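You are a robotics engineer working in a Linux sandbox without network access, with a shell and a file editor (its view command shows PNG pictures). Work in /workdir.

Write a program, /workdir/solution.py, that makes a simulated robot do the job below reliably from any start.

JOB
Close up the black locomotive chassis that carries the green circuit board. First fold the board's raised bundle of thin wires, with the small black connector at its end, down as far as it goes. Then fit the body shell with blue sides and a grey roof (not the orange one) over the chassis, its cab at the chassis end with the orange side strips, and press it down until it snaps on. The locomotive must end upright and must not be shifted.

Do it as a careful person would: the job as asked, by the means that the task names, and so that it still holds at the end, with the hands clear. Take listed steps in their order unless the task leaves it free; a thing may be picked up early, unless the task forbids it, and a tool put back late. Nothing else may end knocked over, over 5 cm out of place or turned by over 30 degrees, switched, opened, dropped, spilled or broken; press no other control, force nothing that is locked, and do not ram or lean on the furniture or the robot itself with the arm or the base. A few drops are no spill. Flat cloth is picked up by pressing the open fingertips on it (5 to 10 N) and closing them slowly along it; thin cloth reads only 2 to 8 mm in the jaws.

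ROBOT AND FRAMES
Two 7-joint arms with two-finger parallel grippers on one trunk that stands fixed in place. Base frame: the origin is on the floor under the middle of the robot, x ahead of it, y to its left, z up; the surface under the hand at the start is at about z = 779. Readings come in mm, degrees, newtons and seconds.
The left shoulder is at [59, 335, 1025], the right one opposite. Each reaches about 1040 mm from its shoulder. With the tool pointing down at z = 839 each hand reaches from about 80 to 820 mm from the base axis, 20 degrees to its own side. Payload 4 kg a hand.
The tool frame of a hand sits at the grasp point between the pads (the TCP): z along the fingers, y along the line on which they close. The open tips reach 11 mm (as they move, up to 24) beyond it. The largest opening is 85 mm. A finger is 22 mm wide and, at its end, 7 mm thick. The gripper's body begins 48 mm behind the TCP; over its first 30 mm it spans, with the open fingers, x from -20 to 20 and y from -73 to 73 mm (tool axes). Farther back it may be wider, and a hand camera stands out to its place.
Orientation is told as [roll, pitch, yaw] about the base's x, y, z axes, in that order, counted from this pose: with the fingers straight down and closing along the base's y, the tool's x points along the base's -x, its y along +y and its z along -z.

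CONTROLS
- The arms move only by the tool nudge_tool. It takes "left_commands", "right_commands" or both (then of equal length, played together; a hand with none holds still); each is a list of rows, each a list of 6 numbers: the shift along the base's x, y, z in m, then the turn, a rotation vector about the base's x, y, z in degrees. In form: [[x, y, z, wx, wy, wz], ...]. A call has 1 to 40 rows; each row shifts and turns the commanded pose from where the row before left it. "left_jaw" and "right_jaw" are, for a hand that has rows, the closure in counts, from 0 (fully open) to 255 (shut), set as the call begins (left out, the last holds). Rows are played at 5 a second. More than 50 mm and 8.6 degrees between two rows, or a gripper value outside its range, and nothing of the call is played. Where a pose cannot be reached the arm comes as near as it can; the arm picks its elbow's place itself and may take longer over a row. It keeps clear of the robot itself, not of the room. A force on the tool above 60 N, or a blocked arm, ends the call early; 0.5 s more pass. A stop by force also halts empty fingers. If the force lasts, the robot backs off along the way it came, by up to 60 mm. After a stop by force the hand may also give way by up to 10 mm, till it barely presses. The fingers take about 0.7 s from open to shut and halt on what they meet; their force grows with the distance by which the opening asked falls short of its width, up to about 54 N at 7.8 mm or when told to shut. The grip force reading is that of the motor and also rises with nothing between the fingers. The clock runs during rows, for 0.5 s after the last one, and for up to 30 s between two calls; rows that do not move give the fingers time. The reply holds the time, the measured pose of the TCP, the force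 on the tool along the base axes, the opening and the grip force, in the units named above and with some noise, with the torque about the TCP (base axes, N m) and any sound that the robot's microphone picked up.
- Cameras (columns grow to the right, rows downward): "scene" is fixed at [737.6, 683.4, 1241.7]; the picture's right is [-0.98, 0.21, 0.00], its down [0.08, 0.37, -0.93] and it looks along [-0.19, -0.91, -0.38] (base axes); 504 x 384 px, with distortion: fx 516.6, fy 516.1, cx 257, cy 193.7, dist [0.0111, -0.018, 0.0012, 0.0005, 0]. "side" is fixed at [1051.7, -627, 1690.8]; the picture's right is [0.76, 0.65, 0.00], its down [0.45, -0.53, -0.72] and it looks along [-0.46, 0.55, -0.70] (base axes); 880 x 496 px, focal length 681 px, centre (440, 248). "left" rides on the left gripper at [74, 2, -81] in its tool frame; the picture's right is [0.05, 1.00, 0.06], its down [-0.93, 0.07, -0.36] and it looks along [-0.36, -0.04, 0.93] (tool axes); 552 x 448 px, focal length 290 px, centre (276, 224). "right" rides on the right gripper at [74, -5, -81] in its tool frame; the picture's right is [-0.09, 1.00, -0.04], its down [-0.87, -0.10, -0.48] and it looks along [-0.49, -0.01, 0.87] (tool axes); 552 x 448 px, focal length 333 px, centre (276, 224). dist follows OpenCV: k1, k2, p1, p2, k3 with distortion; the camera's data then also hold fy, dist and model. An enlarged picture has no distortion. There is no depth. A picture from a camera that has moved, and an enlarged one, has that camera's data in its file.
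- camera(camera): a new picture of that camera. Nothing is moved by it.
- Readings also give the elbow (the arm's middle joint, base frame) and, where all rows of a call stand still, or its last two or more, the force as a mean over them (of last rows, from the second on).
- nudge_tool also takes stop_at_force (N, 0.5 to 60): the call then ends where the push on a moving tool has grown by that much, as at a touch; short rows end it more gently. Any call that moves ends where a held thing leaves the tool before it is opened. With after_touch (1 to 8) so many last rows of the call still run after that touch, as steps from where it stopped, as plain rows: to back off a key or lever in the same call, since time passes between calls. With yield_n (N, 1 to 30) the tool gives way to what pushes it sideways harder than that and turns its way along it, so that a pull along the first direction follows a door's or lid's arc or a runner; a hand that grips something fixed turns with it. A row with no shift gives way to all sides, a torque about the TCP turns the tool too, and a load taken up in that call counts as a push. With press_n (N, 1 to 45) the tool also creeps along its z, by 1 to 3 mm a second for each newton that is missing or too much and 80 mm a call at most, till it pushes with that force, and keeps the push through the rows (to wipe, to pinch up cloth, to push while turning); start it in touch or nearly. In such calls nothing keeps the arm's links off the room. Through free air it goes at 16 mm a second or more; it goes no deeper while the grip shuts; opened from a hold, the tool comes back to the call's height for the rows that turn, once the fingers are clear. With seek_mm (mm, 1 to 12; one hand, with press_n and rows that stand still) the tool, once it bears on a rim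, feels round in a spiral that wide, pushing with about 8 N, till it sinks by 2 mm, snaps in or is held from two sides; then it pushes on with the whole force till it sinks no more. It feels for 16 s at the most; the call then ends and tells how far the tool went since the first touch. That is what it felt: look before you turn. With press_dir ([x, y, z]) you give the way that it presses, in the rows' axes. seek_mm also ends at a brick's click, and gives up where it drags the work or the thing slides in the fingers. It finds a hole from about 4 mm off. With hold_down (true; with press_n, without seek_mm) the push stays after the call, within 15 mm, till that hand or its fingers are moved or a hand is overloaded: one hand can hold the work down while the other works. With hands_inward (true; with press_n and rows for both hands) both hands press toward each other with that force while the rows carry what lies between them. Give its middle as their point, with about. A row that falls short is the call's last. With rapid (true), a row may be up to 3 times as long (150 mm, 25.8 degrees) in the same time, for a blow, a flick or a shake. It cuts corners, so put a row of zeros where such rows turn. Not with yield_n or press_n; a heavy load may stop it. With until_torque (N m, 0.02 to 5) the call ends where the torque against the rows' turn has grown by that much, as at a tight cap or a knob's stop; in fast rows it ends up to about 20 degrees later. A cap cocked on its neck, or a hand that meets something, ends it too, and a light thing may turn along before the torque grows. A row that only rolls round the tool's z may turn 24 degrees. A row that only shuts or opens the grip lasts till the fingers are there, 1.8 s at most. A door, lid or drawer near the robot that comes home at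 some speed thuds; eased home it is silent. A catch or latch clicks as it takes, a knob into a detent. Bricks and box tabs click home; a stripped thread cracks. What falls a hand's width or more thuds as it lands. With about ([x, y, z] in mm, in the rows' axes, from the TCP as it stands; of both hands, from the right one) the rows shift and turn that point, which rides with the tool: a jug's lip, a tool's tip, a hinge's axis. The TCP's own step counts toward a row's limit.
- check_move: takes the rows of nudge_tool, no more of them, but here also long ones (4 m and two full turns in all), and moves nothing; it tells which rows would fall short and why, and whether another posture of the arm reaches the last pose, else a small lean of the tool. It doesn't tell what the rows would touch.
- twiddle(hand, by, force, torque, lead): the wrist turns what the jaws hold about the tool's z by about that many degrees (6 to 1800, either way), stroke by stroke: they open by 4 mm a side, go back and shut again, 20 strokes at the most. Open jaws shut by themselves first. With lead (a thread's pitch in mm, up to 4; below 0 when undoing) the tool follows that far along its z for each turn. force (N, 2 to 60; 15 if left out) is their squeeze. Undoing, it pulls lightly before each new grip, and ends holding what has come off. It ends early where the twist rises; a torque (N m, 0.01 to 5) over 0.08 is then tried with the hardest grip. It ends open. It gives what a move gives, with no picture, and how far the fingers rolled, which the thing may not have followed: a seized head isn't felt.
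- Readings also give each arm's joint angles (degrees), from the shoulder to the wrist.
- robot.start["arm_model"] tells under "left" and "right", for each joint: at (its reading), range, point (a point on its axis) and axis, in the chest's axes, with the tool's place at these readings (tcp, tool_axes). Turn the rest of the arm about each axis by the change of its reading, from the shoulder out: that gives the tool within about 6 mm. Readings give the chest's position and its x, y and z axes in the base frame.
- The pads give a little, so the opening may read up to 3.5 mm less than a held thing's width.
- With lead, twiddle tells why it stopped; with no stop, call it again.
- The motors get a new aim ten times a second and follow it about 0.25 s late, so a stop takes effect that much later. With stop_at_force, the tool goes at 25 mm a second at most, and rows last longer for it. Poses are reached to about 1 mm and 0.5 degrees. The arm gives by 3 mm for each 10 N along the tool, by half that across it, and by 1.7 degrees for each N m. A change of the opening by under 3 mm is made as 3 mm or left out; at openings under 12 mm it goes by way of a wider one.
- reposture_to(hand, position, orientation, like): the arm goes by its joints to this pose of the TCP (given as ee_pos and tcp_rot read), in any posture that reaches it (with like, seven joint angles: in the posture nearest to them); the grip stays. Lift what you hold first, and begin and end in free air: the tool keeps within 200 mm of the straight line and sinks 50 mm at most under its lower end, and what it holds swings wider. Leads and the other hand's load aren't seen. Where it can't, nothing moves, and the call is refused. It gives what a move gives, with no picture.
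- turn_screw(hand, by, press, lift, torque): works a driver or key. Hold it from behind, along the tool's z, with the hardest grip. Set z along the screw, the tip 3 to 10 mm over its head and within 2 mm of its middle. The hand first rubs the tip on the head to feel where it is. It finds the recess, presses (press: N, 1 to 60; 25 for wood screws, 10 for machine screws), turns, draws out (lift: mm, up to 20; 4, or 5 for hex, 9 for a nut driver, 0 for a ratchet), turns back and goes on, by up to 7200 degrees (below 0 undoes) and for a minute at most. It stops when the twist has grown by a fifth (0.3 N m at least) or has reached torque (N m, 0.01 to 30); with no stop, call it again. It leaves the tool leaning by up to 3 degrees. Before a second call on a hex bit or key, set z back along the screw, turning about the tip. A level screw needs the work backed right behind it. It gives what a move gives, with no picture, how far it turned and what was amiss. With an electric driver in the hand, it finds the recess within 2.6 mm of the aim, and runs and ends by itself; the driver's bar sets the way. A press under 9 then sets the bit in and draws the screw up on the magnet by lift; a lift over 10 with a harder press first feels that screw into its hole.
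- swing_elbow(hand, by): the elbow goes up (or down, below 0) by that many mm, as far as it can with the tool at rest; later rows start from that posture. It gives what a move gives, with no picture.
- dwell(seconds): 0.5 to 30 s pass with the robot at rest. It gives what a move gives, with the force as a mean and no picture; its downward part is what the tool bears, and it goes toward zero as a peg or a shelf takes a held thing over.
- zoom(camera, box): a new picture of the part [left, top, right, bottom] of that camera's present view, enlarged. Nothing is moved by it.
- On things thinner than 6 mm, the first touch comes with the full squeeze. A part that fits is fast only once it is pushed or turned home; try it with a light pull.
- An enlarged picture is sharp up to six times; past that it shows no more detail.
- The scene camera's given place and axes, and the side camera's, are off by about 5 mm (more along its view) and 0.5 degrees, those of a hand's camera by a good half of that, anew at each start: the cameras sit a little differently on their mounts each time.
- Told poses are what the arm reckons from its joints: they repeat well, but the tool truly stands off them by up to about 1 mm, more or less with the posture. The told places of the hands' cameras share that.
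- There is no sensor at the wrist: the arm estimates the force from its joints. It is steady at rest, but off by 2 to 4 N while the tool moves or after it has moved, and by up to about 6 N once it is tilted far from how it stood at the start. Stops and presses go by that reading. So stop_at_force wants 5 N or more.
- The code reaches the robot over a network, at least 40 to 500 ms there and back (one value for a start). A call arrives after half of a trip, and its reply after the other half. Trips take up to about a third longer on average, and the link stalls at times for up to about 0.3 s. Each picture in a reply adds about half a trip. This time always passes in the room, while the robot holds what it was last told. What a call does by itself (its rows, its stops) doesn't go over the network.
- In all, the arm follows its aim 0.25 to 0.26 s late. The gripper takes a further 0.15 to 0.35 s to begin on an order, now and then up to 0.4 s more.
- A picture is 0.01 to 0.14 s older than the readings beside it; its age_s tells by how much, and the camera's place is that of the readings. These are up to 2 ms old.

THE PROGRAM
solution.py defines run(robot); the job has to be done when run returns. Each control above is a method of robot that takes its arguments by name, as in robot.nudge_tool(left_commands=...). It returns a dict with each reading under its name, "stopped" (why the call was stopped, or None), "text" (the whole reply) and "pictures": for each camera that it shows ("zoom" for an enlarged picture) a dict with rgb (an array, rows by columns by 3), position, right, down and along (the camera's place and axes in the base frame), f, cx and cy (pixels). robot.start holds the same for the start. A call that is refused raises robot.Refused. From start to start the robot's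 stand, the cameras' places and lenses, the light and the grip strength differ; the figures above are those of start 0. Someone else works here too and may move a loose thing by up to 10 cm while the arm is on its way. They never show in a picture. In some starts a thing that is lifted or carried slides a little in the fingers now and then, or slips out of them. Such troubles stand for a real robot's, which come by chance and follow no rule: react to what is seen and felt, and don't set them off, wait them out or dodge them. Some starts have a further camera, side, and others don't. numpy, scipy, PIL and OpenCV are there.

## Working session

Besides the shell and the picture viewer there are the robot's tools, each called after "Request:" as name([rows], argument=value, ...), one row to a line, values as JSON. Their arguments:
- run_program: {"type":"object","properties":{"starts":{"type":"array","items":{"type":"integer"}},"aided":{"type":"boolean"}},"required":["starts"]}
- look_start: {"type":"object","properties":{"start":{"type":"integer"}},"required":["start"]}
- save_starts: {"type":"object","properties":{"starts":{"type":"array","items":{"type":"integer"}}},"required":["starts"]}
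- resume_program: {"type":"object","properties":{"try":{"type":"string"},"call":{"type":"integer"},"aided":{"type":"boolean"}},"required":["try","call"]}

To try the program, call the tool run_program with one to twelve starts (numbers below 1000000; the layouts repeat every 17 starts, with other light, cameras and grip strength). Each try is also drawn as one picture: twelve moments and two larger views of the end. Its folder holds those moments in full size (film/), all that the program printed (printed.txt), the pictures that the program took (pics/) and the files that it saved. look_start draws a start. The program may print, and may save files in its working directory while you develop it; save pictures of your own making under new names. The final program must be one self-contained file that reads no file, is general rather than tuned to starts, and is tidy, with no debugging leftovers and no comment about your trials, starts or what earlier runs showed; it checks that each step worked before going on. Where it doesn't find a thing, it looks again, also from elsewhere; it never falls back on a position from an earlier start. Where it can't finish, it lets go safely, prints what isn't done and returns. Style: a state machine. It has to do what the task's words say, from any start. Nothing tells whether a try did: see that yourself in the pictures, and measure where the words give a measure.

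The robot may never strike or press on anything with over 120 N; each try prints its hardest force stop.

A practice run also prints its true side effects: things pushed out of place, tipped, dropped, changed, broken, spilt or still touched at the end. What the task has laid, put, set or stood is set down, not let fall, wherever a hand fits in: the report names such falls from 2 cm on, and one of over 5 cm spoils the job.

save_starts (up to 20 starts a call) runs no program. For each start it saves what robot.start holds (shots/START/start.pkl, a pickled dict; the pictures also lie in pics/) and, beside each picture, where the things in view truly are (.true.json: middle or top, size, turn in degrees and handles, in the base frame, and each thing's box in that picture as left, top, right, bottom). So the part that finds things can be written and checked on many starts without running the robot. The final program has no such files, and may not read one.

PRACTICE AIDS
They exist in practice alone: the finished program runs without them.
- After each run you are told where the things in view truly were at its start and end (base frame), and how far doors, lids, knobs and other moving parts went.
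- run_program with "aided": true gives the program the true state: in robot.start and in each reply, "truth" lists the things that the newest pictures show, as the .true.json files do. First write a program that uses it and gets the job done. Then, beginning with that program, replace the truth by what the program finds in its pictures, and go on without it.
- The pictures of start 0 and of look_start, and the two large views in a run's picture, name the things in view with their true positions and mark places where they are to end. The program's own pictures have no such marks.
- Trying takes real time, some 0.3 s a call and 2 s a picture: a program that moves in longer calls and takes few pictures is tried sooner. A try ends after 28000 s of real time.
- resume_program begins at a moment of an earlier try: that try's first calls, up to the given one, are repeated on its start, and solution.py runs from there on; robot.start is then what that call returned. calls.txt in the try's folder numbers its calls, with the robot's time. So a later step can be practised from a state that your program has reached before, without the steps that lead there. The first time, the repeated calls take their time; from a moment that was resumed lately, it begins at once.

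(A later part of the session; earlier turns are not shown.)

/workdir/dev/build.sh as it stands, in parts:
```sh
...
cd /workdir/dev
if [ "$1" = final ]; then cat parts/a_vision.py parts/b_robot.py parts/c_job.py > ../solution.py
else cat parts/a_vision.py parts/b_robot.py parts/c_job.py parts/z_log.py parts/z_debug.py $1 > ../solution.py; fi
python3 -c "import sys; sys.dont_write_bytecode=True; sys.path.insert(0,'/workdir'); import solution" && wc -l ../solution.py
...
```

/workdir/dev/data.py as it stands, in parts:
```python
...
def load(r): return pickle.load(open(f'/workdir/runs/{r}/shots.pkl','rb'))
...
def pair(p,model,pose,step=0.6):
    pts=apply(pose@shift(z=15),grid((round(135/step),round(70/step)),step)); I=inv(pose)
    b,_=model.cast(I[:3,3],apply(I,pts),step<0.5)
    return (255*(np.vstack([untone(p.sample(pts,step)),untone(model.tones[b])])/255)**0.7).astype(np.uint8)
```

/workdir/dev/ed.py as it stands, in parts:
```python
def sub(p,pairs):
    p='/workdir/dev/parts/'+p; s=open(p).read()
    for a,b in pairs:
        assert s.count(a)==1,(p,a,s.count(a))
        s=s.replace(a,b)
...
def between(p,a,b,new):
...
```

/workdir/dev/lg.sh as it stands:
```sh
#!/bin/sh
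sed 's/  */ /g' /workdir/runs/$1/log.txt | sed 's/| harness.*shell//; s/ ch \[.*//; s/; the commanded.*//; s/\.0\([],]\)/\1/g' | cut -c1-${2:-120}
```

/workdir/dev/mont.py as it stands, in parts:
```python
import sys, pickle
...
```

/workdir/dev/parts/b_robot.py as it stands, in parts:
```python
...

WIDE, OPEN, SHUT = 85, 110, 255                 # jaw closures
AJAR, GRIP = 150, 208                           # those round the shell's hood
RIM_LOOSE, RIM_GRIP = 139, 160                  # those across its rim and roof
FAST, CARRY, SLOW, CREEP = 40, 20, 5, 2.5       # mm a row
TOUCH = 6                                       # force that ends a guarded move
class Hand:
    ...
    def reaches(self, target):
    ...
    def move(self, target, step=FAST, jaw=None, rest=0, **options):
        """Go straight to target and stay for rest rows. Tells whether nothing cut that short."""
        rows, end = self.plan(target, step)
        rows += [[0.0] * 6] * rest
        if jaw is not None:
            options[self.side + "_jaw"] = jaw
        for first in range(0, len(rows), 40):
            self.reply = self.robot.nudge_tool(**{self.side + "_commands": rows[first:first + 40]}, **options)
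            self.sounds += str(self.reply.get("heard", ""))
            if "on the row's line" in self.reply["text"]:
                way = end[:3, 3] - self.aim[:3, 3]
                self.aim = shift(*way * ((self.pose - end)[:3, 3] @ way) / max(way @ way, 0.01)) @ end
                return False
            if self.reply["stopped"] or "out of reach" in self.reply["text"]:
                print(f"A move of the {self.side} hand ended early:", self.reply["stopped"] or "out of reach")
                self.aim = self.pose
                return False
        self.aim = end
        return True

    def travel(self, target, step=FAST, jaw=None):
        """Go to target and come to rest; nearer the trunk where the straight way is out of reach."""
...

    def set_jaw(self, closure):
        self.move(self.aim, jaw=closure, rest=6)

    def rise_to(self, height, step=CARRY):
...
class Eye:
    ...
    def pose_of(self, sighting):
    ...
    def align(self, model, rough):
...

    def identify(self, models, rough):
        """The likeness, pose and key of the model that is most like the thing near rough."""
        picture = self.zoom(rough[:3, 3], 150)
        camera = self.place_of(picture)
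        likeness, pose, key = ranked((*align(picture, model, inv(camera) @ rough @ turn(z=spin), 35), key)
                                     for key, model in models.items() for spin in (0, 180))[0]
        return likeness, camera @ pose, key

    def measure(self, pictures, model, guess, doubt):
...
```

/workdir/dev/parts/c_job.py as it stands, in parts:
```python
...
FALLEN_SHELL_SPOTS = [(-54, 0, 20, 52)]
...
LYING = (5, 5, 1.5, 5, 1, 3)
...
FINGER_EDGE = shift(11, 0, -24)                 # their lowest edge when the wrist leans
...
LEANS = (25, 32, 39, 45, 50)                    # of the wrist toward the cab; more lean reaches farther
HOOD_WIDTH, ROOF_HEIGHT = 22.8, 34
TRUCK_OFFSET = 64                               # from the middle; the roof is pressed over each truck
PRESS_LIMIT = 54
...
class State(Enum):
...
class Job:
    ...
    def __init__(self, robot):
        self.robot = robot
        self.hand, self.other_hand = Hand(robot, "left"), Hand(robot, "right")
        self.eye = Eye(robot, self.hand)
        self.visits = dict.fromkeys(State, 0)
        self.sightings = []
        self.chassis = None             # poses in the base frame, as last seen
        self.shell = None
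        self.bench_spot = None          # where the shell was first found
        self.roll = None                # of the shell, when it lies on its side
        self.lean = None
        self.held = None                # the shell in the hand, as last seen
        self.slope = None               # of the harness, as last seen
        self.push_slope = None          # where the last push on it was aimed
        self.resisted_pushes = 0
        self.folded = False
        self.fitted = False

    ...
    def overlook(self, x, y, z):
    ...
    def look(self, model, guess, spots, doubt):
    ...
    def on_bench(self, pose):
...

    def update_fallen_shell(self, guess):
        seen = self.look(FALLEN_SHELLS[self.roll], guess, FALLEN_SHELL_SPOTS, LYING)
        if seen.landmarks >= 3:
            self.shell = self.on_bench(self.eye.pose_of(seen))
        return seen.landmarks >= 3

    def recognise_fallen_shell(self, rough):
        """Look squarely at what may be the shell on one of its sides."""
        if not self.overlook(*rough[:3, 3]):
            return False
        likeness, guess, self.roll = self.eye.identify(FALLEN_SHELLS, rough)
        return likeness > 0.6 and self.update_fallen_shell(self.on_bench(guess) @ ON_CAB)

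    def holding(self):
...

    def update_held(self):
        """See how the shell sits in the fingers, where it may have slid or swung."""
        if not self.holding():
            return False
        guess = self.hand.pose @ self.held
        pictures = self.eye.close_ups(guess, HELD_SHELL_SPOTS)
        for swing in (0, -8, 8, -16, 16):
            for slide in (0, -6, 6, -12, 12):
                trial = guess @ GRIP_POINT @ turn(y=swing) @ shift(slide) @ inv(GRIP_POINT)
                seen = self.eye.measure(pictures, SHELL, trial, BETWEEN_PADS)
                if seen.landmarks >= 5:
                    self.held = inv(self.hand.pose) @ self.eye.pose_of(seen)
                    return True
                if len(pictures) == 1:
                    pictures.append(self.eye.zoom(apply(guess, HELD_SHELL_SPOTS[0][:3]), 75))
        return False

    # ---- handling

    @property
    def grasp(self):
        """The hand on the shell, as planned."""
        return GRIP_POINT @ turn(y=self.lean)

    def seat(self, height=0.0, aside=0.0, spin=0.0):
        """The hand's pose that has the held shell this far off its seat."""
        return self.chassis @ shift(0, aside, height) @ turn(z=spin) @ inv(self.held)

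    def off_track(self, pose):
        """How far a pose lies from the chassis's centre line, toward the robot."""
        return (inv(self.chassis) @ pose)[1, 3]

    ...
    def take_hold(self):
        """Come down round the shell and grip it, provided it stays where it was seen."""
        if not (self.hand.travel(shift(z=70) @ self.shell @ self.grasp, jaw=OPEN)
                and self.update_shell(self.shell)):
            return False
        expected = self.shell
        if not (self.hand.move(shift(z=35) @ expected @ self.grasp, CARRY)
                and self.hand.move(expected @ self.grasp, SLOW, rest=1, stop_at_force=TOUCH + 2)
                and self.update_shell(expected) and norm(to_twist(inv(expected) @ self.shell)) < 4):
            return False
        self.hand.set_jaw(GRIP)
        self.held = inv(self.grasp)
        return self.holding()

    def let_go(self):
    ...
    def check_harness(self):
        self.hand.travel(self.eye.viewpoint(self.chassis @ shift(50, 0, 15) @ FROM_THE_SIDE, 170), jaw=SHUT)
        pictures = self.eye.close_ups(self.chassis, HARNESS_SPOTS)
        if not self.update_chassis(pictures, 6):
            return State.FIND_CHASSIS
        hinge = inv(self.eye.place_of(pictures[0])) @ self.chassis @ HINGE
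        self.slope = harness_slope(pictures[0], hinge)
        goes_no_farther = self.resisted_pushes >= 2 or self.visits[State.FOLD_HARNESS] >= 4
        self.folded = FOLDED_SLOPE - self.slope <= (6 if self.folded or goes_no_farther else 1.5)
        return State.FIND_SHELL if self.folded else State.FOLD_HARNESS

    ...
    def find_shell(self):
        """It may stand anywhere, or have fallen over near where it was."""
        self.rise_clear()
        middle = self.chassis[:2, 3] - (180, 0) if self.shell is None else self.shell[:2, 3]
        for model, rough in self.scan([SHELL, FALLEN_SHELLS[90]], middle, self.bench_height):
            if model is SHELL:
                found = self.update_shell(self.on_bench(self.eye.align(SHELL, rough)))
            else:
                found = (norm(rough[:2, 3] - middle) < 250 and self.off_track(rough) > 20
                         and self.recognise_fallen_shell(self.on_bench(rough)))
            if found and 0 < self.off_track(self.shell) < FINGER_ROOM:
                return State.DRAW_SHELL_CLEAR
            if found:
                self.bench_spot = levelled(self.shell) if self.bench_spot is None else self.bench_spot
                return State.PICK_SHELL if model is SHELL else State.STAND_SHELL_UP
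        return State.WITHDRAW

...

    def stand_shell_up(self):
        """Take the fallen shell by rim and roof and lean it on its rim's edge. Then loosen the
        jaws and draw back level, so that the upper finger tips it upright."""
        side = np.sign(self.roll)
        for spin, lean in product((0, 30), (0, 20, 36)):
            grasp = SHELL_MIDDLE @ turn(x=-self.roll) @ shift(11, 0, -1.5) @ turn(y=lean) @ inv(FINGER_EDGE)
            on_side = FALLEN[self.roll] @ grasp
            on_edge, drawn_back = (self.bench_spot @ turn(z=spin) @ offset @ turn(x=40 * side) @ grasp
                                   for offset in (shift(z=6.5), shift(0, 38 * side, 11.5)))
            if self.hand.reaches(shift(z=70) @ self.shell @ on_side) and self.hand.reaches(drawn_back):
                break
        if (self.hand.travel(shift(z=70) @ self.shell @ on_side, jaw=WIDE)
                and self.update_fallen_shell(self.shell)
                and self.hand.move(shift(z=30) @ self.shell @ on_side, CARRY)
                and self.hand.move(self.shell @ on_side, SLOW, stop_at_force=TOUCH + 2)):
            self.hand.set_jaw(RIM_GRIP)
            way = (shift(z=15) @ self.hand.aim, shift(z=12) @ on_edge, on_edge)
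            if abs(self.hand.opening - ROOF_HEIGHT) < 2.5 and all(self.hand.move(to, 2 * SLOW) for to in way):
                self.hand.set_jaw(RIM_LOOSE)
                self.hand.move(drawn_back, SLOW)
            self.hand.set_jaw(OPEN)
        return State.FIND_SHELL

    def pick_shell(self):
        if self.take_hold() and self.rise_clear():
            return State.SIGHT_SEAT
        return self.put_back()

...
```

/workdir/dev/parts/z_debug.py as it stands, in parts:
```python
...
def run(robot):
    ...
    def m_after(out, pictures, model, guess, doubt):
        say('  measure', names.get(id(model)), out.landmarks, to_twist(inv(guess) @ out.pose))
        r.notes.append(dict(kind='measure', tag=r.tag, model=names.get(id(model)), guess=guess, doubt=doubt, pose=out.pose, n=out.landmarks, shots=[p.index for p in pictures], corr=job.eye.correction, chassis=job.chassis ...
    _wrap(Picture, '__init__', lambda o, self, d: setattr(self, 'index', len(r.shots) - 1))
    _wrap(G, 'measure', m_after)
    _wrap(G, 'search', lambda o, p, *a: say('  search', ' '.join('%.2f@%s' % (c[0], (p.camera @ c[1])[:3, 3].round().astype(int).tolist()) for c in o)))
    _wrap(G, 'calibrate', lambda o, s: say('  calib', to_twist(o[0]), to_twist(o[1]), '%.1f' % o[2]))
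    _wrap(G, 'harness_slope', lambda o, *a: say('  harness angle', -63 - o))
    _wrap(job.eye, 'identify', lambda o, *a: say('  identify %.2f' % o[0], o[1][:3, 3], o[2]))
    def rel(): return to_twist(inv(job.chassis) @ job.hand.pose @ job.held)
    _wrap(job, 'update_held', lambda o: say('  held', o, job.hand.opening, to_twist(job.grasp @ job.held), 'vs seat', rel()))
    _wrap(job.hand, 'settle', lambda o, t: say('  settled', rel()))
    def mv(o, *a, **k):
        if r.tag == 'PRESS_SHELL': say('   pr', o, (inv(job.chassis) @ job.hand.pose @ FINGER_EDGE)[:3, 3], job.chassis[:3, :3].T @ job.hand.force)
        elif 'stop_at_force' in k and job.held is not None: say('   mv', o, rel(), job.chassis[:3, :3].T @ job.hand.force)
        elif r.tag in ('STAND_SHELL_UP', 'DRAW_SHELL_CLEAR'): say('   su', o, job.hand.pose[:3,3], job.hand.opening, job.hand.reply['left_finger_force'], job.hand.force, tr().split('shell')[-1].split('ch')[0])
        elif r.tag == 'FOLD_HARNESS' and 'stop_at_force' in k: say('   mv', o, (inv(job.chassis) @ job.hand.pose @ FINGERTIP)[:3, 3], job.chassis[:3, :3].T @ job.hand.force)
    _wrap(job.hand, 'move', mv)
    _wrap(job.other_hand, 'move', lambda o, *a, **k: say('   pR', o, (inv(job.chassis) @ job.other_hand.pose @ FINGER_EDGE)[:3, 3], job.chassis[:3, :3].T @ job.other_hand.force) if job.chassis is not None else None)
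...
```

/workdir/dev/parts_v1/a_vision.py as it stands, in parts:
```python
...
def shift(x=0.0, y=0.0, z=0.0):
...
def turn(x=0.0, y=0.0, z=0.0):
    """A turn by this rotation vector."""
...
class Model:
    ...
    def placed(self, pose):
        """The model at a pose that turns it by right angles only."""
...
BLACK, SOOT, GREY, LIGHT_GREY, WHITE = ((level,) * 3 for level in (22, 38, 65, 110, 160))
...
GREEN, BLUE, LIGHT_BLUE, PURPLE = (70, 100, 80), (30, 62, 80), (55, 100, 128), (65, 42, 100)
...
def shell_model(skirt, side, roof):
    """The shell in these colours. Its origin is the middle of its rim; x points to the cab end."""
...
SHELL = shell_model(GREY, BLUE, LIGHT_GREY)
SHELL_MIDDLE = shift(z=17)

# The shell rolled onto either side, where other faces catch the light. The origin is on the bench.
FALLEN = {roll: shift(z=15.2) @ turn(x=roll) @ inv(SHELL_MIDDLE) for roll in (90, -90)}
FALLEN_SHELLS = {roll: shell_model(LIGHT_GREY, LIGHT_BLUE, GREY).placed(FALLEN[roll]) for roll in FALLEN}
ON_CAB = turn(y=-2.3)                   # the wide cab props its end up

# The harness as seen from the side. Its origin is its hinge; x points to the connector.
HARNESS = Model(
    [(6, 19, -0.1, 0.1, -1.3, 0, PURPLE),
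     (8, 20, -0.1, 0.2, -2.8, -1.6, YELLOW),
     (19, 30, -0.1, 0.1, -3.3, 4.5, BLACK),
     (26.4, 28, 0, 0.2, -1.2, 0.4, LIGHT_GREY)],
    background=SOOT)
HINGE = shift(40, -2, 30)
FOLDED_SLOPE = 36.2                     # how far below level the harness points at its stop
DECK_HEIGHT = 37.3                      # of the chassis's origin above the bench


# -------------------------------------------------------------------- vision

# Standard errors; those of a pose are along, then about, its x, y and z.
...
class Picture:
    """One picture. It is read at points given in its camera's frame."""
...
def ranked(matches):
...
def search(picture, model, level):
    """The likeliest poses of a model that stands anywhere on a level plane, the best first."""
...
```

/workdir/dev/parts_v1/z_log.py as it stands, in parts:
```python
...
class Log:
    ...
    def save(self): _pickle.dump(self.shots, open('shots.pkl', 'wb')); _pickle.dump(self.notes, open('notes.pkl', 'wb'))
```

Request:
run_program(starts=[1006,1007,1010,1011], aided=true)

```text
start 1006: the program ran to its end; ended at 213 s after 135 calls; force stops 0; side effects: none; picture: runs/037_start1006/film.png
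truly, at the start (base frame, mm): wire harness middle [661.0, 68.0, 853.0], turned to -40.0 degrees (shut -100.0, open 0.0); locomotive chassis middle [669.0, 17.0, 822.0], turned -79.0 degrees; harness socket middle [659.0, 80.0, 859.0], turned to -25.0 degrees (shut -25.0, open 90.0); front truck middle [655.0, 86.0, 810.0], turned to -0.0 degrees (shut 0.0, open 4.0); five-pin plug middle [693.0, 70.0, 841.0], turned -62.0 degrees; headlight lead middle [718.0, 79.0, 851.0]; roller stand middle [653.0, 98.0, 792.0], turned -79.0 degrees; sound decoder middle [668.0, 20.0, 842.0], turned -79.0 degrees; steel probe middle [570.0, -6.0, 785.0], turned -70.0 degrees; motor flywheel middle [668.0, 22.0, 827.0], turned to 0.0 degrees (shut 0.0, open 360.0); roller stand middle [659.0, 68.0, 792.0], turned -79.0 degrees; rear lamp lead middle [723.0, 57.0, 845.0]; speaker lead middle [728.0, 55.0, 847.0]; locomotive shell middle [732.0, 60.0, 847.0], turned -80.0 degrees; blue spare shell middle [474.0, -39.0, 800.0], turned -96.0 degrees; wedge foam cradle middle [720.0, 58.0, 808.0]
truly, at the end (base frame, mm): wire harness middle [661.0, 66.0, 843.0], turned to -99.1 degrees (shut -100.0, open 0.0); locomotive chassis middle [669.0, 17.0, 822.0], turned -79.0 degrees; harness socket middle [660.0, 78.0, 836.0], turned to -24.8 degrees (shut -25.0, open 90.0); front truck middle [656.0, 85.0, 810.0], turned to -0.0 degrees (shut 0.0, open 4.0); five-pin plug middle [693.0, 70.0, 841.0], turned -62.0 degrees; headlight lead middle [718.0, 79.0, 851.0]; sound decoder middle [668.0, 20.0, 842.0], turned -79.0 degrees; blue spare shell middle [669.0, 18.0, 838.0], turned -79.0 degrees; steel probe middle [570.0, -6.0, 785.0], turned -70.0 degrees; roller stand middle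 [653.0, 98.0, 792.0], turned -79.0 degrees; motor flywheel middle [668.0, 22.0, 827.0], turned to 1.3 degrees (shut 0.0, open 360.0); kitchen scale middle [354.0, -648.0, 792.0], turned -93.0 degrees; rear lamp lead middle [723.0, 57.0, 845.0]; roller stand middle [659.0, 68.0, 792.0], turned -79.0 degrees; speaker lead middle [728.0, 55.0, 847.0]; locomotive shell middle [732.0, 60.0, 847.0], turned -80.0 degrees
truly, parts that move: wire harness turns from -100 (shut) to 0 (open) degrees: -40 at the start, -99.4 to -40 on the way, -99.1 at the end; harness socket turns from -25 (shut) to 90 (open) degrees: -25 at the start, -33.3 to -24.8 on the way, -24.8 at the end; front truck turns from 0 (shut) to 4 (open) degrees: -0 at the start, -0.1 to 0.1 on the way, -0 at the end; motor flywheel turns from 0 (shut) to 360 (open) degrees: 0 at the start, 0 to 1.3 on the way, 1.3 at the end; rear truck swivel turns from 0 (shut) to 9 (open) degrees: -0 at the start, -0 to -0 on the way, -0 at the end; rear truck turns from 0 (shut) to 4 (open) degrees: 0 at the start, -0.1 to 0 on the way, 0 at the end; front truck swivel turns from 0 (shut) to 9 (open) degrees: -0 at the start, -0 to 0.1 on the way, 0.1 at the end; orange motor lead turns from 0 (shut) to 40 (open) degrees: 0 at the start, 0 to 0 on the way, 0 at the end
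folded True fitted True sounds snap lean 25 {'CHECK_HARNESS': 5, 'FOLD_HARNESS': 4, 'FIND_SHELL': 2, 'PICK_SHELL': 2, 'CHECK_FIT': 2}

start 1007: the program ran to its end; ended at 312 s after 130 calls; force stops 0; side effects: spare shell tipped; picture: runs/037_start1007/film.png
truly, at the start (base frame, mm): wire harness middle [637.0, 147.0, 852.0], turned to -40.0 degrees (shut -100.0, open 0.0); locomotive chassis middle [652.0, 98.0, 821.0], turned -71.0 degrees; blue spare shell middle [463.0, 10.0, 799.0], turned -88.0 degrees; harness socket middle [634.0, 159.0, 858.0], turned to -25.0 degrees (shut -25.0, open 90.0); track cleaning block middle [622.0, 425.0, 791.0], turned -13.0 degrees; steel probe middle [580.0, 130.0, 784.0], turned -59.0 degrees; front truck middle [630.0, 164.0, 808.0], turned to -0.0 degrees (shut 0.0, open 4.0); five-pin plug middle [669.0, 153.0, 840.0], turned -54.0 degrees; sound decoder middle [651.0, 101.0, 841.0], turned -71.0 degrees; roller stand middle [626.0, 176.0, 791.0], turned -71.0 degrees; red track feeder middle [524.0, 536.0, 791.0]; motor flywheel middle [650.0, 103.0, 826.0], turned to 0.0 degrees (shut 0.0, open 360.0); black track feeder middle [538.0, 539.0, 792.0]; rear truck swivel middle [671.0, 39.0, 812.0], turned to -0.0 degrees (shut 0.0, open 9.0); rear truck middle [672.0, 37.0, 808.0], turned to 0.0 degrees (shut 0.0, open 4.0); rear lamp lead middle [700.0, 144.0, 844.0]
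truly, at the end (base frame, mm): wire harness middle [638.0, 145.0, 842.0], turned to -100.4 degrees (shut -100.0, open 0.0); locomotive chassis middle [652.0, 98.0, 821.0], turned -72.0 degrees; harness socket middle [635.0, 157.0, 834.0], turned to -21.7 degrees (shut -25.0, open 90.0); sound decoder middle [651.0, 101.0, 841.0], turned -72.0 degrees; five-pin plug middle [669.0, 153.0, 840.0], turned -54.0 degrees; steel probe middle [580.0, 130.0, 784.0], turned -59.0 degrees; front truck middle [630.0, 164.0, 808.0], turned to -0.0 degrees (shut 0.0, open 4.0); motor flywheel middle [650.0, 103.0, 826.0], turned to 0.0 degrees (shut 0.0, open 360.0); rear lamp lead middle [700.0, 144.0, 844.0]; roller stand middle [626.0, 176.0, 791.0], turned -71.0 degrees; speaker lead middle [706.0, 143.0, 846.0]; locomotive shell middle [709.0, 148.0, 846.0], turned -73.0 degrees; roller stand middle [635.0, 147.0, 791.0], turned -71.0 degrees; blue spare shell middle [403.0, 11.0, 799.0], turned -89.0 degrees; kitchen scale middle [428.0, -603.0, 790.0], turned -85.0 degrees; wedge foam cradle middle [697.0, 145.0, 807.0]
truly, parts that move: wire harness turns from -100 (shut) to 0 (open) degrees: -40 at the start, -100.4 to -40 on the way, -100.4 at the end; harness socket turns from -25 (shut) to 90 (open) degrees: -25 at the start, -27 to -21.7 on the way, -21.7 at the end; front truck turns from 0 (shut) to 4 (open) degrees: -0 at the start, -0 to -0 on the way, -0 at the end; motor flywheel turns from 0 (shut) to 360 (open) degrees: 0 at the start, 0 to 0 on the way, 0 at the end; rear truck swivel turns from 0 (shut) to 9 (open) degrees: -0 at the start, -0 to 0.1 on the way, 0.1 at the end; rear truck turns from 0 (shut) to 4 (open) degrees: 0 at the start, 0 to 0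 on the way, 0 at the end; kitchen scale tare button slides from 0 (shut) to 2 (open) mm: -0 at the start, -0 to -0 on the way, -0 at the end; rear coupler turns from 0 (shut) to 18 (open) degrees: 0 at the start, 0 to 0 on the way, 0 at the end
folded True fitted False sounds  lean 25 {'CHECK_HARNESS': 3, 'FOLD_HARNESS': 2, 'FIND_SHELL': 2}

start 1010: the program ran to its end; ended at 159 s after 119 calls; force stops 0; side effects: none; picture: runs/037_start1010/film.png
truly, at the start (base frame, mm): wire harness middle [605.0, 82.0, 857.0], turned to -40.0 degrees (shut -100.0, open 0.0); locomotive chassis middle [614.0, 32.0, 826.0], turned -77.0 degrees; harness socket middle [603.0, 95.0, 863.0], turned to -25.0 degrees (shut -25.0, open 90.0); five-pin plug middle [637.0, 85.0, 844.0], turned -60.0 degrees; front truck middle [599.0, 100.0, 813.0], turned to -0.0 degrees (shut 0.0, open 4.0); steel probe middle [541.0, 76.0, 789.0], turned -72.0 degrees; roller stand middle [597.0, 113.0, 795.0], turned -77.0 degrees; sound decoder middle [614.0, 35.0, 846.0], turned -77.0 degrees; rear lamp lead middle [667.0, 73.0, 849.0]; blue spare shell middle [424.0, -44.0, 804.0], turned -85.0 degrees; speaker lead middle [673.0, 72.0, 851.0]; locomotive shell middle [676.0, 77.0, 850.0], turned -79.0 degrees; roller stand middle [603.0, 83.0, 795.0], turned -77.0 degrees; motor flywheel middle [613.0, 37.0, 830.0], turned to 0.0 degrees (shut 0.0, open 360.0); track cleaning block middle [617.0, 437.0, 796.0], turned -124.0 degrees; wedge foam cradle middle [665.0, 75.0, 812.0]
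truly, at the end (base frame, mm): wire harness middle [606.0, 81.0, 847.0], turned to -103.7 degrees (shut -100.0, open 0.0); locomotive chassis middle [614.0, 33.0, 826.0], turned -77.0 degrees; harness socket middle [603.0, 93.0, 839.0], turned to -11.4 degrees (shut -25.0, open 90.0); five-pin plug middle [638.0, 85.0, 844.0], turned -61.0 degrees; front truck middle [599.0, 101.0, 813.0], turned to -0.0 degrees (shut 0.0, open 4.0); steel probe middle [541.0, 76.0, 789.0], turned -72.0 degrees; sound decoder middle [614.0, 36.0, 846.0], turned -77.0 degrees; blue spare shell middle [614.0, 34.0, 841.0], turned -77.0 degrees; roller stand middle [597.0, 113.0, 795.0], turned -78.0 degrees; rear lamp lead middle [668.0, 73.0, 849.0]; motor flywheel middle [613.0, 38.0, 830.0], turned to -2.2 degrees (shut 0.0, open 360.0); speaker lead middle [674.0, 72.0, 850.0]; locomotive shell middle [677.0, 77.0, 851.0], turned -79.0 degrees; roller stand middle [603.0, 83.0, 795.0], turned -78.0 degrees; wedge foam cradle middle [665.0, 75.0, 812.0]; kitchen scale middle [319.0, -642.0, 795.0], turned -91.0 degrees
truly, parts that move: wire harness turns from -100 (shut) to 0 (open) degrees: -40 at the start, -103.7 to -40 on the way, -103.7 at the end; harness socket turns from -25 (shut) to 90 (open) degrees: -25 at the start, -35.5 to -11.4 on the way, -11.4 at the end; front truck turns from 0 (shut) to 4 (open) degrees: -0 at the start, -0.2 to 0.1 on the way, -0 at the end; motor flywheel turns from 0 (shut) to 360 (open) degrees: 0 at the start, -2.2 to 0.2 on the way, -2.2 at the end; rear truck swivel turns from 0 (shut) to 9 (open) degrees: -0 at the start, -0.3 to -0 on the way, -0.2 at the end; rear truck turns from 0 (shut) to 4 (open) degrees: 0 at the start, -0.2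 to 0.1 on the way, 0 at the end; front truck swivel turns from 0 (shut) to 9 (open) degrees: -0 at the start, -0 to -0 on the way, 0 at the end; orange motor lead turns from 0 (shut) to 40 (open) degrees: 0 at the start, 0 to 0 on the way, 0 at the end
folded True fitted True sounds snap lean 25 {'CHECK_HARNESS': 4, 'FOLD_HARNESS': 3, 'CHECK_FIT': 2}

start 1011: the program ran to its end; ended at 129 s after 85 calls; force stops 0; side effects: none; picture: runs/037_start1011/film.png
truly, at the start (base frame, mm): wire harness middle [788.0, 41.0, 854.0], turned to -40.0 degrees (shut -100.0, open 0.0); locomotive chassis middle [796.0, -9.0, 824.0], turned -78.0 degrees; blue spare shell middle [599.0, -74.0, 802.0], turned -71.0 degrees; red track feeder middle [722.0, 441.0, 793.0]; black track feeder middle [737.0, 443.0, 794.0]; harness socket middle [786.0, 54.0, 861.0], turned to -25.0 degrees (shut -25.0, open 90.0); steel probe middle [709.0, -3.0, 786.0], turned -103.0 degrees; rear coupler middle [818.0, -114.0, 811.0], turned to 0.0 degrees (shut 0.0, open 18.0); track cleaning block middle [821.0, 308.0, 794.0], turned -67.0 degrees; rear truck swivel middle [809.0, -69.0, 814.0], turned to -0.0 degrees (shut 0.0, open 9.0); rear truck middle [809.0, -72.0, 810.0], turned to 0.0 degrees (shut 0.0, open 4.0); sound decoder middle [796.0, -6.0, 844.0], turned -78.0 degrees; front truck middle [782.0, 59.0, 811.0], turned to -0.0 degrees (shut 0.0, open 4.0); roller stand middle [780.0, 71.0, 793.0], turned -78.0 degrees; roller stand middle [812.0, -85.0, 793.0], turned -78.0 degrees; motor flywheel middle [795.0, -4.0, 828.0], turned to 0.0 degrees (shut 0.0, open 360.0)
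truly, at the end (base frame, mm): locomotive chassis middle [796.0, -9.0, 824.0], turned -78.0 degrees; kitchen scale middle [489.0, -678.0, 793.0], turned -92.0 degrees; kitchen scale tare button middle [401.0, -730.0, 803.0], slid to -0.0 (shut 0.0, open 2.0); steel probe middle [709.0, -3.0, 786.0], turned -103.0 degrees; harness socket middle [786.0, 51.0, 837.0], turned to -19.1 degrees (shut -25.0, open 90.0); front truck middle [782.0, 59.0, 811.0], turned to -0.0 degrees (shut 0.0, open 4.0)
truly, parts that move: wire harness turns from -100 (shut) to 0 (open) degrees: -40 at the start, -100.9 to -40 on the way, -100.9 at the end; harness socket turns from -25 (shut) to 90 (open) degrees: -25 at the start, -25 to -19.1 on the way, -19.1 at the end; rear coupler turns from 0 (shut) to 18 (open) degrees: 0 at the start, 0 to 0 on the way, 0 at the end; rear truck swivel turns from 0 (shut) to 9 (open) degrees: -0 at the start, -0 to -0 on the way, 0 at the end; rear truck turns from 0 (shut) to 4 (open) degrees: 0 at the start, 0 to 0.1 on the way, 0 at the end; front truck turns from 0 (shut) to 4 (open) degrees: -0 at the start, -0 to 0.1 on the way, -0 at the end; motor flywheel turns from 0 (shut) to 360 (open) degrees: 0 at the start, 0 to 0 on the way, -0 at the end; throttle speed knob turns from 0 (shut) to 270 (open) degrees: 0 at the start, 0 to 0 on the way, 0 at the end
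folded True fitted True sounds snap lean 39 {'CHECK_HARNESS': 3, 'FOLD_HARNESS': 2}
```

```bash
cd /workdir/dev; for s in 1006 1011; do ./lg.sh 037_start$s 140 | sed -n '/SIGHT_SEAT/,/PRESS/p' | grep -v "measure\|stopped"; done;  ./lg.sh 037_start1007 140 | grep "== [SDP][TRI]\|left the" | grep -v "^A move" | cut -c1-70; sed 's/  */ /g; s/ shell .*//' ../runs/037_start1010/log.txt | sed -n '/CHECK_HARN/,/FIND_SHELL/p' | grep -v measure
```

```text
== SIGHT_SEAT t 144.2 shot 30  [473, -41, 880] -96.0 0
 held True 22.8 [ 0.16 0.65 0.22 -0.00 -0.55 -0.11] vs seat [66.00 81.70 40.48 0.18 -0.55 -0.36]
== LOWER_SHELL t 150.4 shot 34  [620, 10, 879] -79.0 0
 held True 22.8 [ 0.44 0.69 0.12 -0.01 -0.46 -0.13] vs seat [ 0.45 0.52 42.00 0.08 0.04 -0.06]
 settled [ 0.36 0.54 33.90 0.08 0.04 -0.06]
 mv True [ 0.20 0.82 11.90 0.17 0.04 -0.11] [ 1.34 1.17 1.90]
== SEAT_SHELL t 157.2 shot 35  [668, 19, 849] -79.0 0
 mv True [ 0.20 0.76 9.90 0.08 0.04 -0.16] [ 1.52 1.03 1.80]
 mv True [-0.23 0.05 1.62 0.08 -0.16 -0.16] [ 1.62 1.52 5.00]
 held True 22.8 [ 0.25 0.63 0.08 -0.01 -0.50 0.00] vs seat [-0.42 0.00 1.59 0.08 -0.20 -0.03]
== CHECK_FIT t 165.2 shot 36  [669, 18, 839] -79.0 0
== PRESS_SHELL t 169.2 shot 40  [669, 18, 839] -79.0 0
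== SIGHT_SEAT t 94.0 shot 23  [599, -74, 881] -71.0 0
 held True 22.8 [ 0.76 0.05 0.49 0.00 -0.60 -0.20] vs seat [82.49 83.38 27.22 -0.15 -0.70 -0.16]
== LOWER_SHELL t 100.6 shot 27  [747, -18, 880] -79.0 0
 held True 22.8 [ 1.09 -0.05 0.88 -0.00 -0.56 -0.23] vs seat [-0.06 0.91 42.37 0.08 -0.06 0.05]
 settled [ 0.21 0.54 34.35 0.08 0.04 0.05]
 mv True [-0.08 0.85 11.67 0.15 -0.06 -0.01] [-1.29 -2.80 0.70]
== SEAT_SHELL t 106.2 shot 28  [795, -9, 849] -78.0 1
 mv True [-0.04 0.32 9.75 0.15 0.04 -0.01] [-2.27 -3.62 0.50]
 !! heard: snap
 mv True [ 0.30 -0.20 1.70 0.00 -0.36 0.02] [-0.85 -2.68 3.80]
 held True 22.8 [ 1.12 -0.06 0.94 -0.00 -1.03 -0.11] vs seat [ 0.33 -0.20 1.77 -0.00 -0.83 0.14]
== CHECK_FIT t 114.1 shot 29  [796, -8, 839] -78.0 0
== WITHDRAW t 123.3 shot 33  [796, -8, 839] -78.0 0
 pR True [-310.64 550.16 255.51] [ 1.91 -1.62 -1.90]
end  [796, -8, 839] -78.0 0
== PICK_SHELL t 63.4 shot 21  [463, 10, 799] -88.0 0
 !! stopped in row 4 (left hand): the held thing left the tool
== CHECK_HARNESS t 34.2 shot 15 | harness -40.0 -25.0
 harness angle -41.5
== FOLD_HARNESS t 38.6 shot 16 | harness -40.0 -25.0
 mv True [52.11 -2.22 43.23] [ 1.01 -0.54 0.60]
 mv True [57.53 -1.81 34.83] [-0.58 -0.28 -0.30]
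 mv True [57.30 -1.77 24.93] [ 0.09 -0.94 -0.30]
== CHECK_HARNESS t 47.5 shot 16 | harness -88.2 -35.5
 harness angle -88.0
== FOLD_HARNESS t 48.8 shot 17 | harness -88.2 -35.5
 mv True [58.08 -2.12 29.50] [ 0.29 -0.07 -0.20]
 mv True [55.55 -2.27 22.30] [-0.26 -0.25 1.20]
== CHECK_HARNESS t 55.9 shot 17 | harness -99.1 -25.5
 harness angle -97.5
== FOLD_HARNESS t 57.2 shot 18 | harness -99.1 -25.5
 mv True [57.30 -2.01 25.88] [ 0.66 -0.25 1.20]
 mv True [55.43 -1.28 20.78] [ 0.70 -0.98 0.90]
== CHECK_HARNESS t 64.1 shot 18 | harness -103.7 -11.4
 harness angle -101.5
== FIND_SHELL t 65.4 shot 19 | harness -103.7 -11.4
```

```bash
cd /workdir/dev; python3 -B - <<'E'
import glob,re
for d in sorted(glob.glob('/workdir/runs/02[236]_*')+glob.glob('/workdir/runs/037_*')):
    out=[];last=None
    for l in open(d+'/log.txt'):
        if l.startswith('== FIND_SHELL'): break
        if l.startswith('   mv'): last=[float(v) for v in re.findall(r'-?\d+\.\d+',l)[:3]]
        if l.startswith('== CHECK_HARNESS') and last:
            m=re.search(r'harness (\S+) (\S+)',l); out.append('x%.1f z%.1f:%s/%s'%(last[0],last[2],m[1],m[2]))
    print(d[-9:],' | '.join(out))
E
./lg.sh 037_start1006 140 | sed -n '/PICK_SHELL/,/SIGHT_SEAT/p' | head -9;  ./lg.sh 037_start1007 140 | sed -n '/PICK_SHELL/,$p' | head -12
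```

```text
2_start17 x56.9 z25.1:-92.1/-25.0 | x56.8 z23.0:-99.1/-24.5
2_start18 x56.9 z24.9:-92.8/-28.9 | x56.5 z23.2:-99.7/-22.8
2_start19 x57.3 z25.5:-87.5/-25.0 | x56.5 z21.9:-98.9/-25.0
2_start20 x57.0 z24.9:-91.4/-25.0 | x56.0 z22.2:-99.1/-25.0
2_start21 x57.5 z24.9:-83.6/-25.6 | x55.5 z20.7:-96.3/-25.6 | x55.6 z19.7:-99.0/-25.7
2_start23 x56.8 z24.5:-89.9/-25.0 | x56.1 z21.9:-98.9/-25.0
3_start20 x57.2 z24.6:-88.4/-25.0 | x56.1 z21.3:-99.4/-24.0
3_start22 x57.5 z25.0:-90.1/-25.0 | x56.2 z22.2:-100.9/-19.5
3_start24 x57.2 z24.8:-89.1/-31.0 | x55.9 z21.5:-98.7/-25.9
3_start25 x57.1 z24.5:-89.3/-32.4 | x56.6 z22.0:-95.8/-32.4 | x55.6 z21.6:-99.4/-24.8
3_start26 x56.9 z24.7:-90.9/-25.1 | x56.4 z22.1:-99.0/-25.0
3_start27 x57.3 z24.9:-88.4/-25.0 | x56.3 z21.8:-101.1/-18.6
3_start28 x57.2 z24.7:-88.9/-26.6 | x56.2 z22.3:-99.0/-26.0
3_start29 x58.0 z24.3:-88.7/-39.3 | x55.9 z21.6:-98.6/-26.6
3_start31 x57.4 z24.6:-89.8/-40.3 | x56.9 z22.4:-95.5/-36.6 | x55.8 z21.5:-99.7/-24.0
3_start32 x57.1 z24.6:-88.9/-25.0 | x56.1 z21.6:-99.3/-24.3
3_start33 x57.8 z24.7:-89.0/-25.1 | x56.4 z22.1:-99.5/-23.5
3_start34 x57.1 z25.4:-87.2/-29.9 | x55.9 z21.7:-99.6/-24.5
6_start32 x57.1 z25.0:-89.9/-25.0 | x56.8 z21.7:-99.2/-24.6
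start1006 x57.8 z24.8:-92.8/-31.7 | x56.5 z22.5:-96.4/-33.3 | x56.3 z22.4:-97.8/-28.7 | x55.9 z22.3:-99.1/-24.8
start1007 x57.3 z24.8:-88.0/-27.0 | x55.9 z21.6:-100.4/-21.7
start1010 x57.3 z24.9:-88.2/-35.5 | x55.5 z22.3:-99.1/-25.5 | x55.4 z20.8:-103.7/-11.4
start1011 x56.8 z24.8:-91.2/-25.0 | x56.5 z22.3:-100.9/-19.1
== PICK_SHELL t 87.8 shot 23  [474, -39, 800] -96.0 0
 measure SHELL 5 [ 0.25 0.77 1.05 -0.00 -0.00 -0.13]
 measure SHELL 5 [-0.27 0.06 0.19 -0.00 -0.01 -0.07]
 !! stopped in row 4 (left hand): the held thing left the tool
A move of the left hand ended early: stopped in row 4 (left hand): the held thing left the tool
== FIND_SHELL t 115.2 shot 25  [473, -41, 800] -96.0 0
 search 0.72@[474, -42, 780] 0.72@[475, -42, 779] 0.72@[475, -42, 780] 0.26@[288, 65, 801] 0.23@[387, -64, 803]
 measure SHELL 7 [-0.28 -1.13 -1.37 -0.01 0.02 0.73]
== PICK_SHELL t 119.0 shot 28  [473, -41, 800] -96.0 0
== PICK_SHELL t 63.4 shot 21  [463, 10, 799] -88.0 0
 measure SHELL 5 [ 0.40 0.51 1.65 -0.00 0.00 -0.12]
 measure SHELL 5 [ 0.13 -0.04 0.23 -0.00 -0.01 -0.11]
 !! stopped in row 4 (left hand): the held thing left the tool
A move of the left hand ended early: stopped in row 4 (left hand): the held thing left the tool
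== FIND_SHELL t 88.7 shot 23  [403, 11, 799] -89.0 179
 search 0.44@[398, 17, 785] 0.44@[396, 18, 790] 0.38@[332, 46, 797] 0.33@[336, -11, 799] 0.27@[461, 130, 762]
 measure SHELL 3 [-0.67 -0.43 -5.28 -0.01 -0.09 0.27]
 search 0.47@[212, 13, 759] 0.47@[191, -39, 778] 0.43@[579, 378, 767] 0.36@[311, 250, 796] 0.32@[387, -404, 779]
 search 0.51@[403, 15, 776] 0.51@[403, 15, 775] 0.36@[70, -109, 785] 0.31@[332, 82, 774] 0.27@[335, -49, 775]
 measure SHELL 1 [-0.40 -1.86 -0.21 -0.00 -0.01 1.67]
 search 0.51@[427, 16, 792] 0.50@[426, 16, 792] 0.45@[391, 431, 793] 0.42@[80, -120, 758] 0.40@[244, -414, 761]
```

```bash
cd /workdir/dev; cat > t16.py <<'E'
exec(open('data.py').read())
from PIL import Image
S=load('037_start1007')
UP=shell_model(GREY, BLUE, LIGHT_GREY).placed(shift(z=17.7)@turn(x=180)@inv(SHELL_MIDDLE))
M={'up':SHELL,**FALLEN_SHELLS,180:FALLEN_SHELLS.get(180,UP)}
ims=[]
for i in (23,24):
    x=S[i]; p=Picture(x['pic']); t=x['truth']['blue spare shell']
    pose=inv(p.camera)@shift(*t['centre'][:2],781.3)@turn(z=t['yaw']+180)
    R=ranked((*align(p,m,pose@turn(z=s),35),k,s) for k,m in M.items() for s in (0,180))
    print(x['cam'],[(round(float(r[0]),2),r[2],r[3],int((p.camera@r[1])[2,3])) for r in R[:5]])
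    best=[r for r in R if r[2]==180][0]
    ims.append(pair(p,M[180],best[1],0.45))
Image.fromarray(np.hstack(ims)).save('v.png')
E
python3 -B t16.py
```

```text
left [(0.77, 180, 0, 771), (0.72, 180, 180, 773), (0.44, 'up', 0, 784), (0.39, 90, 0, 808), (0.39, -90, 180, 806)]
zoom [(0.79, 180, 0, 773), (0.74, 180, 180, 773), (0.46, 'up', 0, 781), (0.37, 90, 0, 812), (0.37, 'up', 180, 800)]
```

View /workdir/dev/v.png

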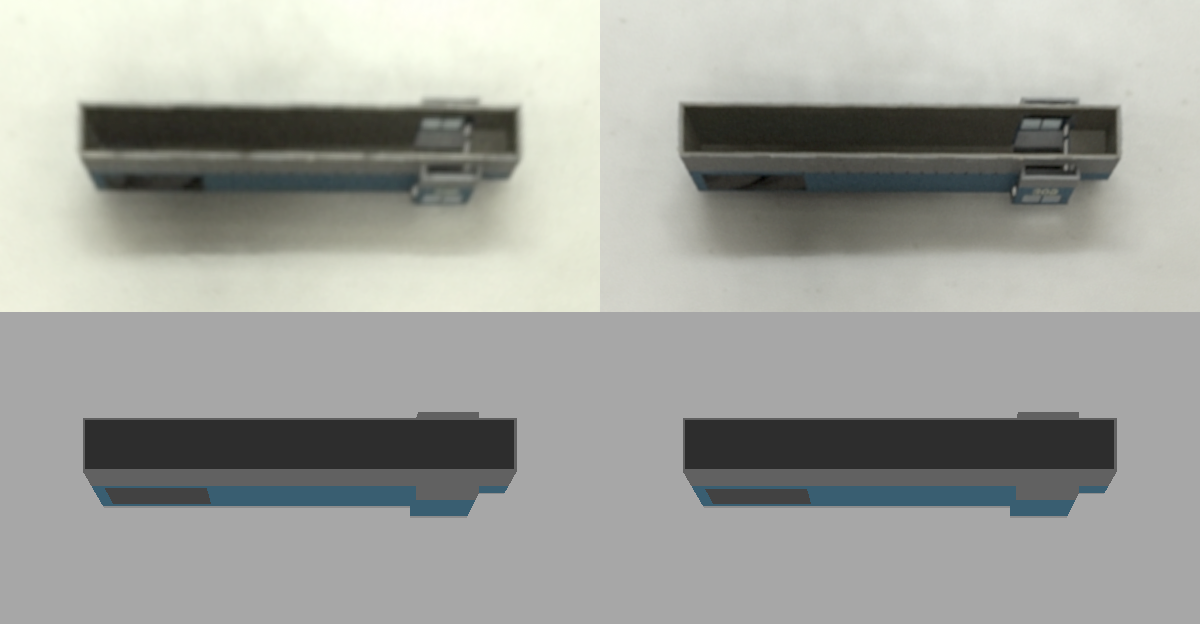

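```bash
cd /workdir/dev; cp -r parts parts_v2; cat > e2.py <<'E'
from ed import *
A='a_vision.py'; B='b_robot.py'; C='c_job.py'
between(A,'SHELL_MIDDLE = shift(z=17)','# The harness as seen from the side.','''SHELL_MIDDLE = shift(z=17)
HOOD_WIDTH, ROOF_HEIGHT = 22.8, 34


class Lie:
    """A way the shell may lie after a fall: rolled onto a side, or onto its roof.
    The model's origin is on the bench."""

    def __init__(self, roll):
        on_side = abs(roll) == 90
        self.roll = roll
        self.width = ROOF_HEIGHT if on_side else HOOD_WIDTH
        self.pitch = turn(y=-2.3 if on_side else 0)             # the wide cab props its end up
        self.pose = shift(z=15.2 if on_side else 18) @ turn(x=roll) @ inv(SHELL_MIDDLE)
        self.on_edge = shift(z=6.5 if on_side else 33) @ turn(x=roll - 50 * np.sign(roll))
        self.model = (shell_model(LIGHT_GREY, LIGHT_BLUE, GREY) if on_side else SHELL).placed(self.pose)


ON_SIDE, ON_OTHER_SIDE, ON_ROOF = LIES = Lie(90), Lie(-90), Lie(180)

''')
sub(B,[('''WIDE, OPEN, SHUT = 85, 110, 255                 # jaw closures
AJAR, GRIP = 150, 208                           # those round the shell's hood
RIM_LOOSE, RIM_GRIP = 139, 160                  # those across its rim and roof
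''','''WIDE, OPEN, AJAR, SHUT = 57, 48, 35, 0          # jaw openings
SQUEEZE = 3                                     # by which a grip falls short of the thing's width
'''),
('''options[self.side + "_jaw"] = jaw''','''options[self.side + "_jaw"] = round(255 - 3 * jaw)'''),
('''    @property
    def opening(self):
        return self.reply[self.side + "_width"]

''',''),
('''    def set_jaw(self, closure):
        self.move(self.aim, jaw=closure, rest=6)
''','''    def set_jaw(self, opening):
        self.move(self.aim, jaw=opening, rest=6)

    def holds(self, width):
        return abs(self.reply[self.side + "_width"] - width) < 3.5 and self.reply[self.side + "_finger_force"] > 4

    def grip(self, width):
        self.set_jaw(width - SQUEEZE)
        return self.holds(width)
'''),
('''    def identify(self, models, rough):
        """The likeness, pose and key of the model that is most like the thing near rough."""
''','''    def identify(self, lies, rough):
        """Of the lies, the one most like the thing near rough: its likeness, its pose and itself."""
'''),
('''        likeness, pose, key = ranked((*align(picture, model, inv(camera) @ rough @ turn(z=spin), 35), key)
                                     for key, model in models.items() for spin in (0, 180))[0]
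        return likeness, camera @ pose, key
''','''        likeness, pose, lie = ranked((*align(picture, lie.model, inv(camera) @ rough @ turn(z=spin), 35), lie)
                                     for lie in lies for spin in (0, 180))[0]
        return likeness, camera @ pose, lie
''')])
between(C,'    def update_fallen_shell(self, guess):','    def update_held(self):','''    def update_fallen_shell(self, rough):
        """Look squarely at what may be the fallen shell, and see how it lies."""
        if not self.overlook(*rough[:3, 3]):
            return False
        likeness, guess, lie = self.eye.identify(LIES, rough)
        seen = self.look(lie.model, self.on_bench(guess) @ lie.pitch, FALLEN_SHELL_SPOTS, LYING)
        if likeness < 0.6 or seen.landmarks < 3:
            return False
        self.lie, self.shell = lie, self.on_bench(self.eye.pose_of(seen))
        return True

''')
between(C,'    def stand_shell_up(self):','    def pick_shell(self):','''    def stand_shell_up(self):
        """Roll the fallen shell a quarter turn toward upright: grip it and lean it on an edge,
        then loosen the jaws and draw back level, so that the upper finger tips it on."""
        lie = self.lie
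        for spin, lean in product((0, 30), (0, 20, 36)):
            grasp = SHELL_MIDDLE @ turn(x=-lie.roll) @ shift(11, 0, -1.5) @ turn(y=lean) @ inv(FINGER_EDGE)
            lying = self.shell @ lie.pose @ grasp
            on_edge, drawn_back = (self.bench_spot @ turn(z=spin) @ offset @ lie.on_edge @ grasp
                                   for offset in (shift(), shift(0, 38 * np.sign(lie.roll), 5)))
            if self.hand.reaches(shift(z=70) @ lying) and self.hand.reaches(drawn_back):
                break
        if (self.hand.travel(shift(z=70) @ lying, jaw=WIDE)
                and self.hand.move(shift(z=30) @ lying, CARRY)
                and self.hand.move(lying, SLOW, stop_at_force=TOUCH + 2)):
            way = (shift(z=15) @ lying, shift(z=12) @ on_edge, on_edge)
            if self.hand.grip(lie.width) and all(self.hand.move(target, 2 * SLOW) for target in way):
                self.hand.set_jaw(lie.width + 4.7)
                self.hand.move(drawn_back, SLOW)
            self.hand.set_jaw(lie.width + 14)
        return State.FIND_SHELL

''')
s=open('parts/'+C).read().replace('self.holding()','self.hand.holds(HOOD_WIDTH)'); open('parts/'+C,'w').write(s)
sub(C,[('HOOD_WIDTH, ROOF_HEIGHT = 22.8, 34\n',''),
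('''        self.roll = None                # of the shell, when it lies on its side''','''        self.lie = None                 # of the shell, when it has fallen over'''),
('''        self.hand.set_jaw(GRIP)
        self.held = inv(self.grasp)
        return self.hand.holds(HOOD_WIDTH)
''','''        self.held = inv(self.grasp)
        return self.hand.grip(HOOD_WIDTH)
'''),
('[SHELL, FALLEN_SHELLS[90]]','[SHELL, ON_SIDE.model, ON_ROOF.model]'),
('self.recognise_fallen_shell(','self.update_fallen_shell('),
('goes_no_farther else 1.5','goes_no_farther else 2')])
s=open('parts/z_debug.py').read().replace("job.hand.opening, to_tw","job.hand.reply['left_width'], job.hand.reply['left_finger_force'], to_tw").replace('job.hand.opening',"job.hand.reply['left_width']").replace('o[1][:3, 3], o[2])','o[1][:3, 3], o[2].roll)'); open('parts/z_debug.py','w').write(s)
E
python3 -B e2.py; ./build.sh; sed -n 55,60p ../runs/037_start1007/calls.txt
```

```text
1093 ../solution.py
undefined: {'HOOK'} set() set()
unused: {'d', 'ON_OTHER_SIDE', 'true_shell', 'true_chassis'} long: [447]
55 82.2 s zoom
56 84.7 s nudge_tool
57 86.3 s nudge_tool
58 88.7 s nudge_tool
59 88.8 s check_move
60 92.3 s nudge_tool
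```

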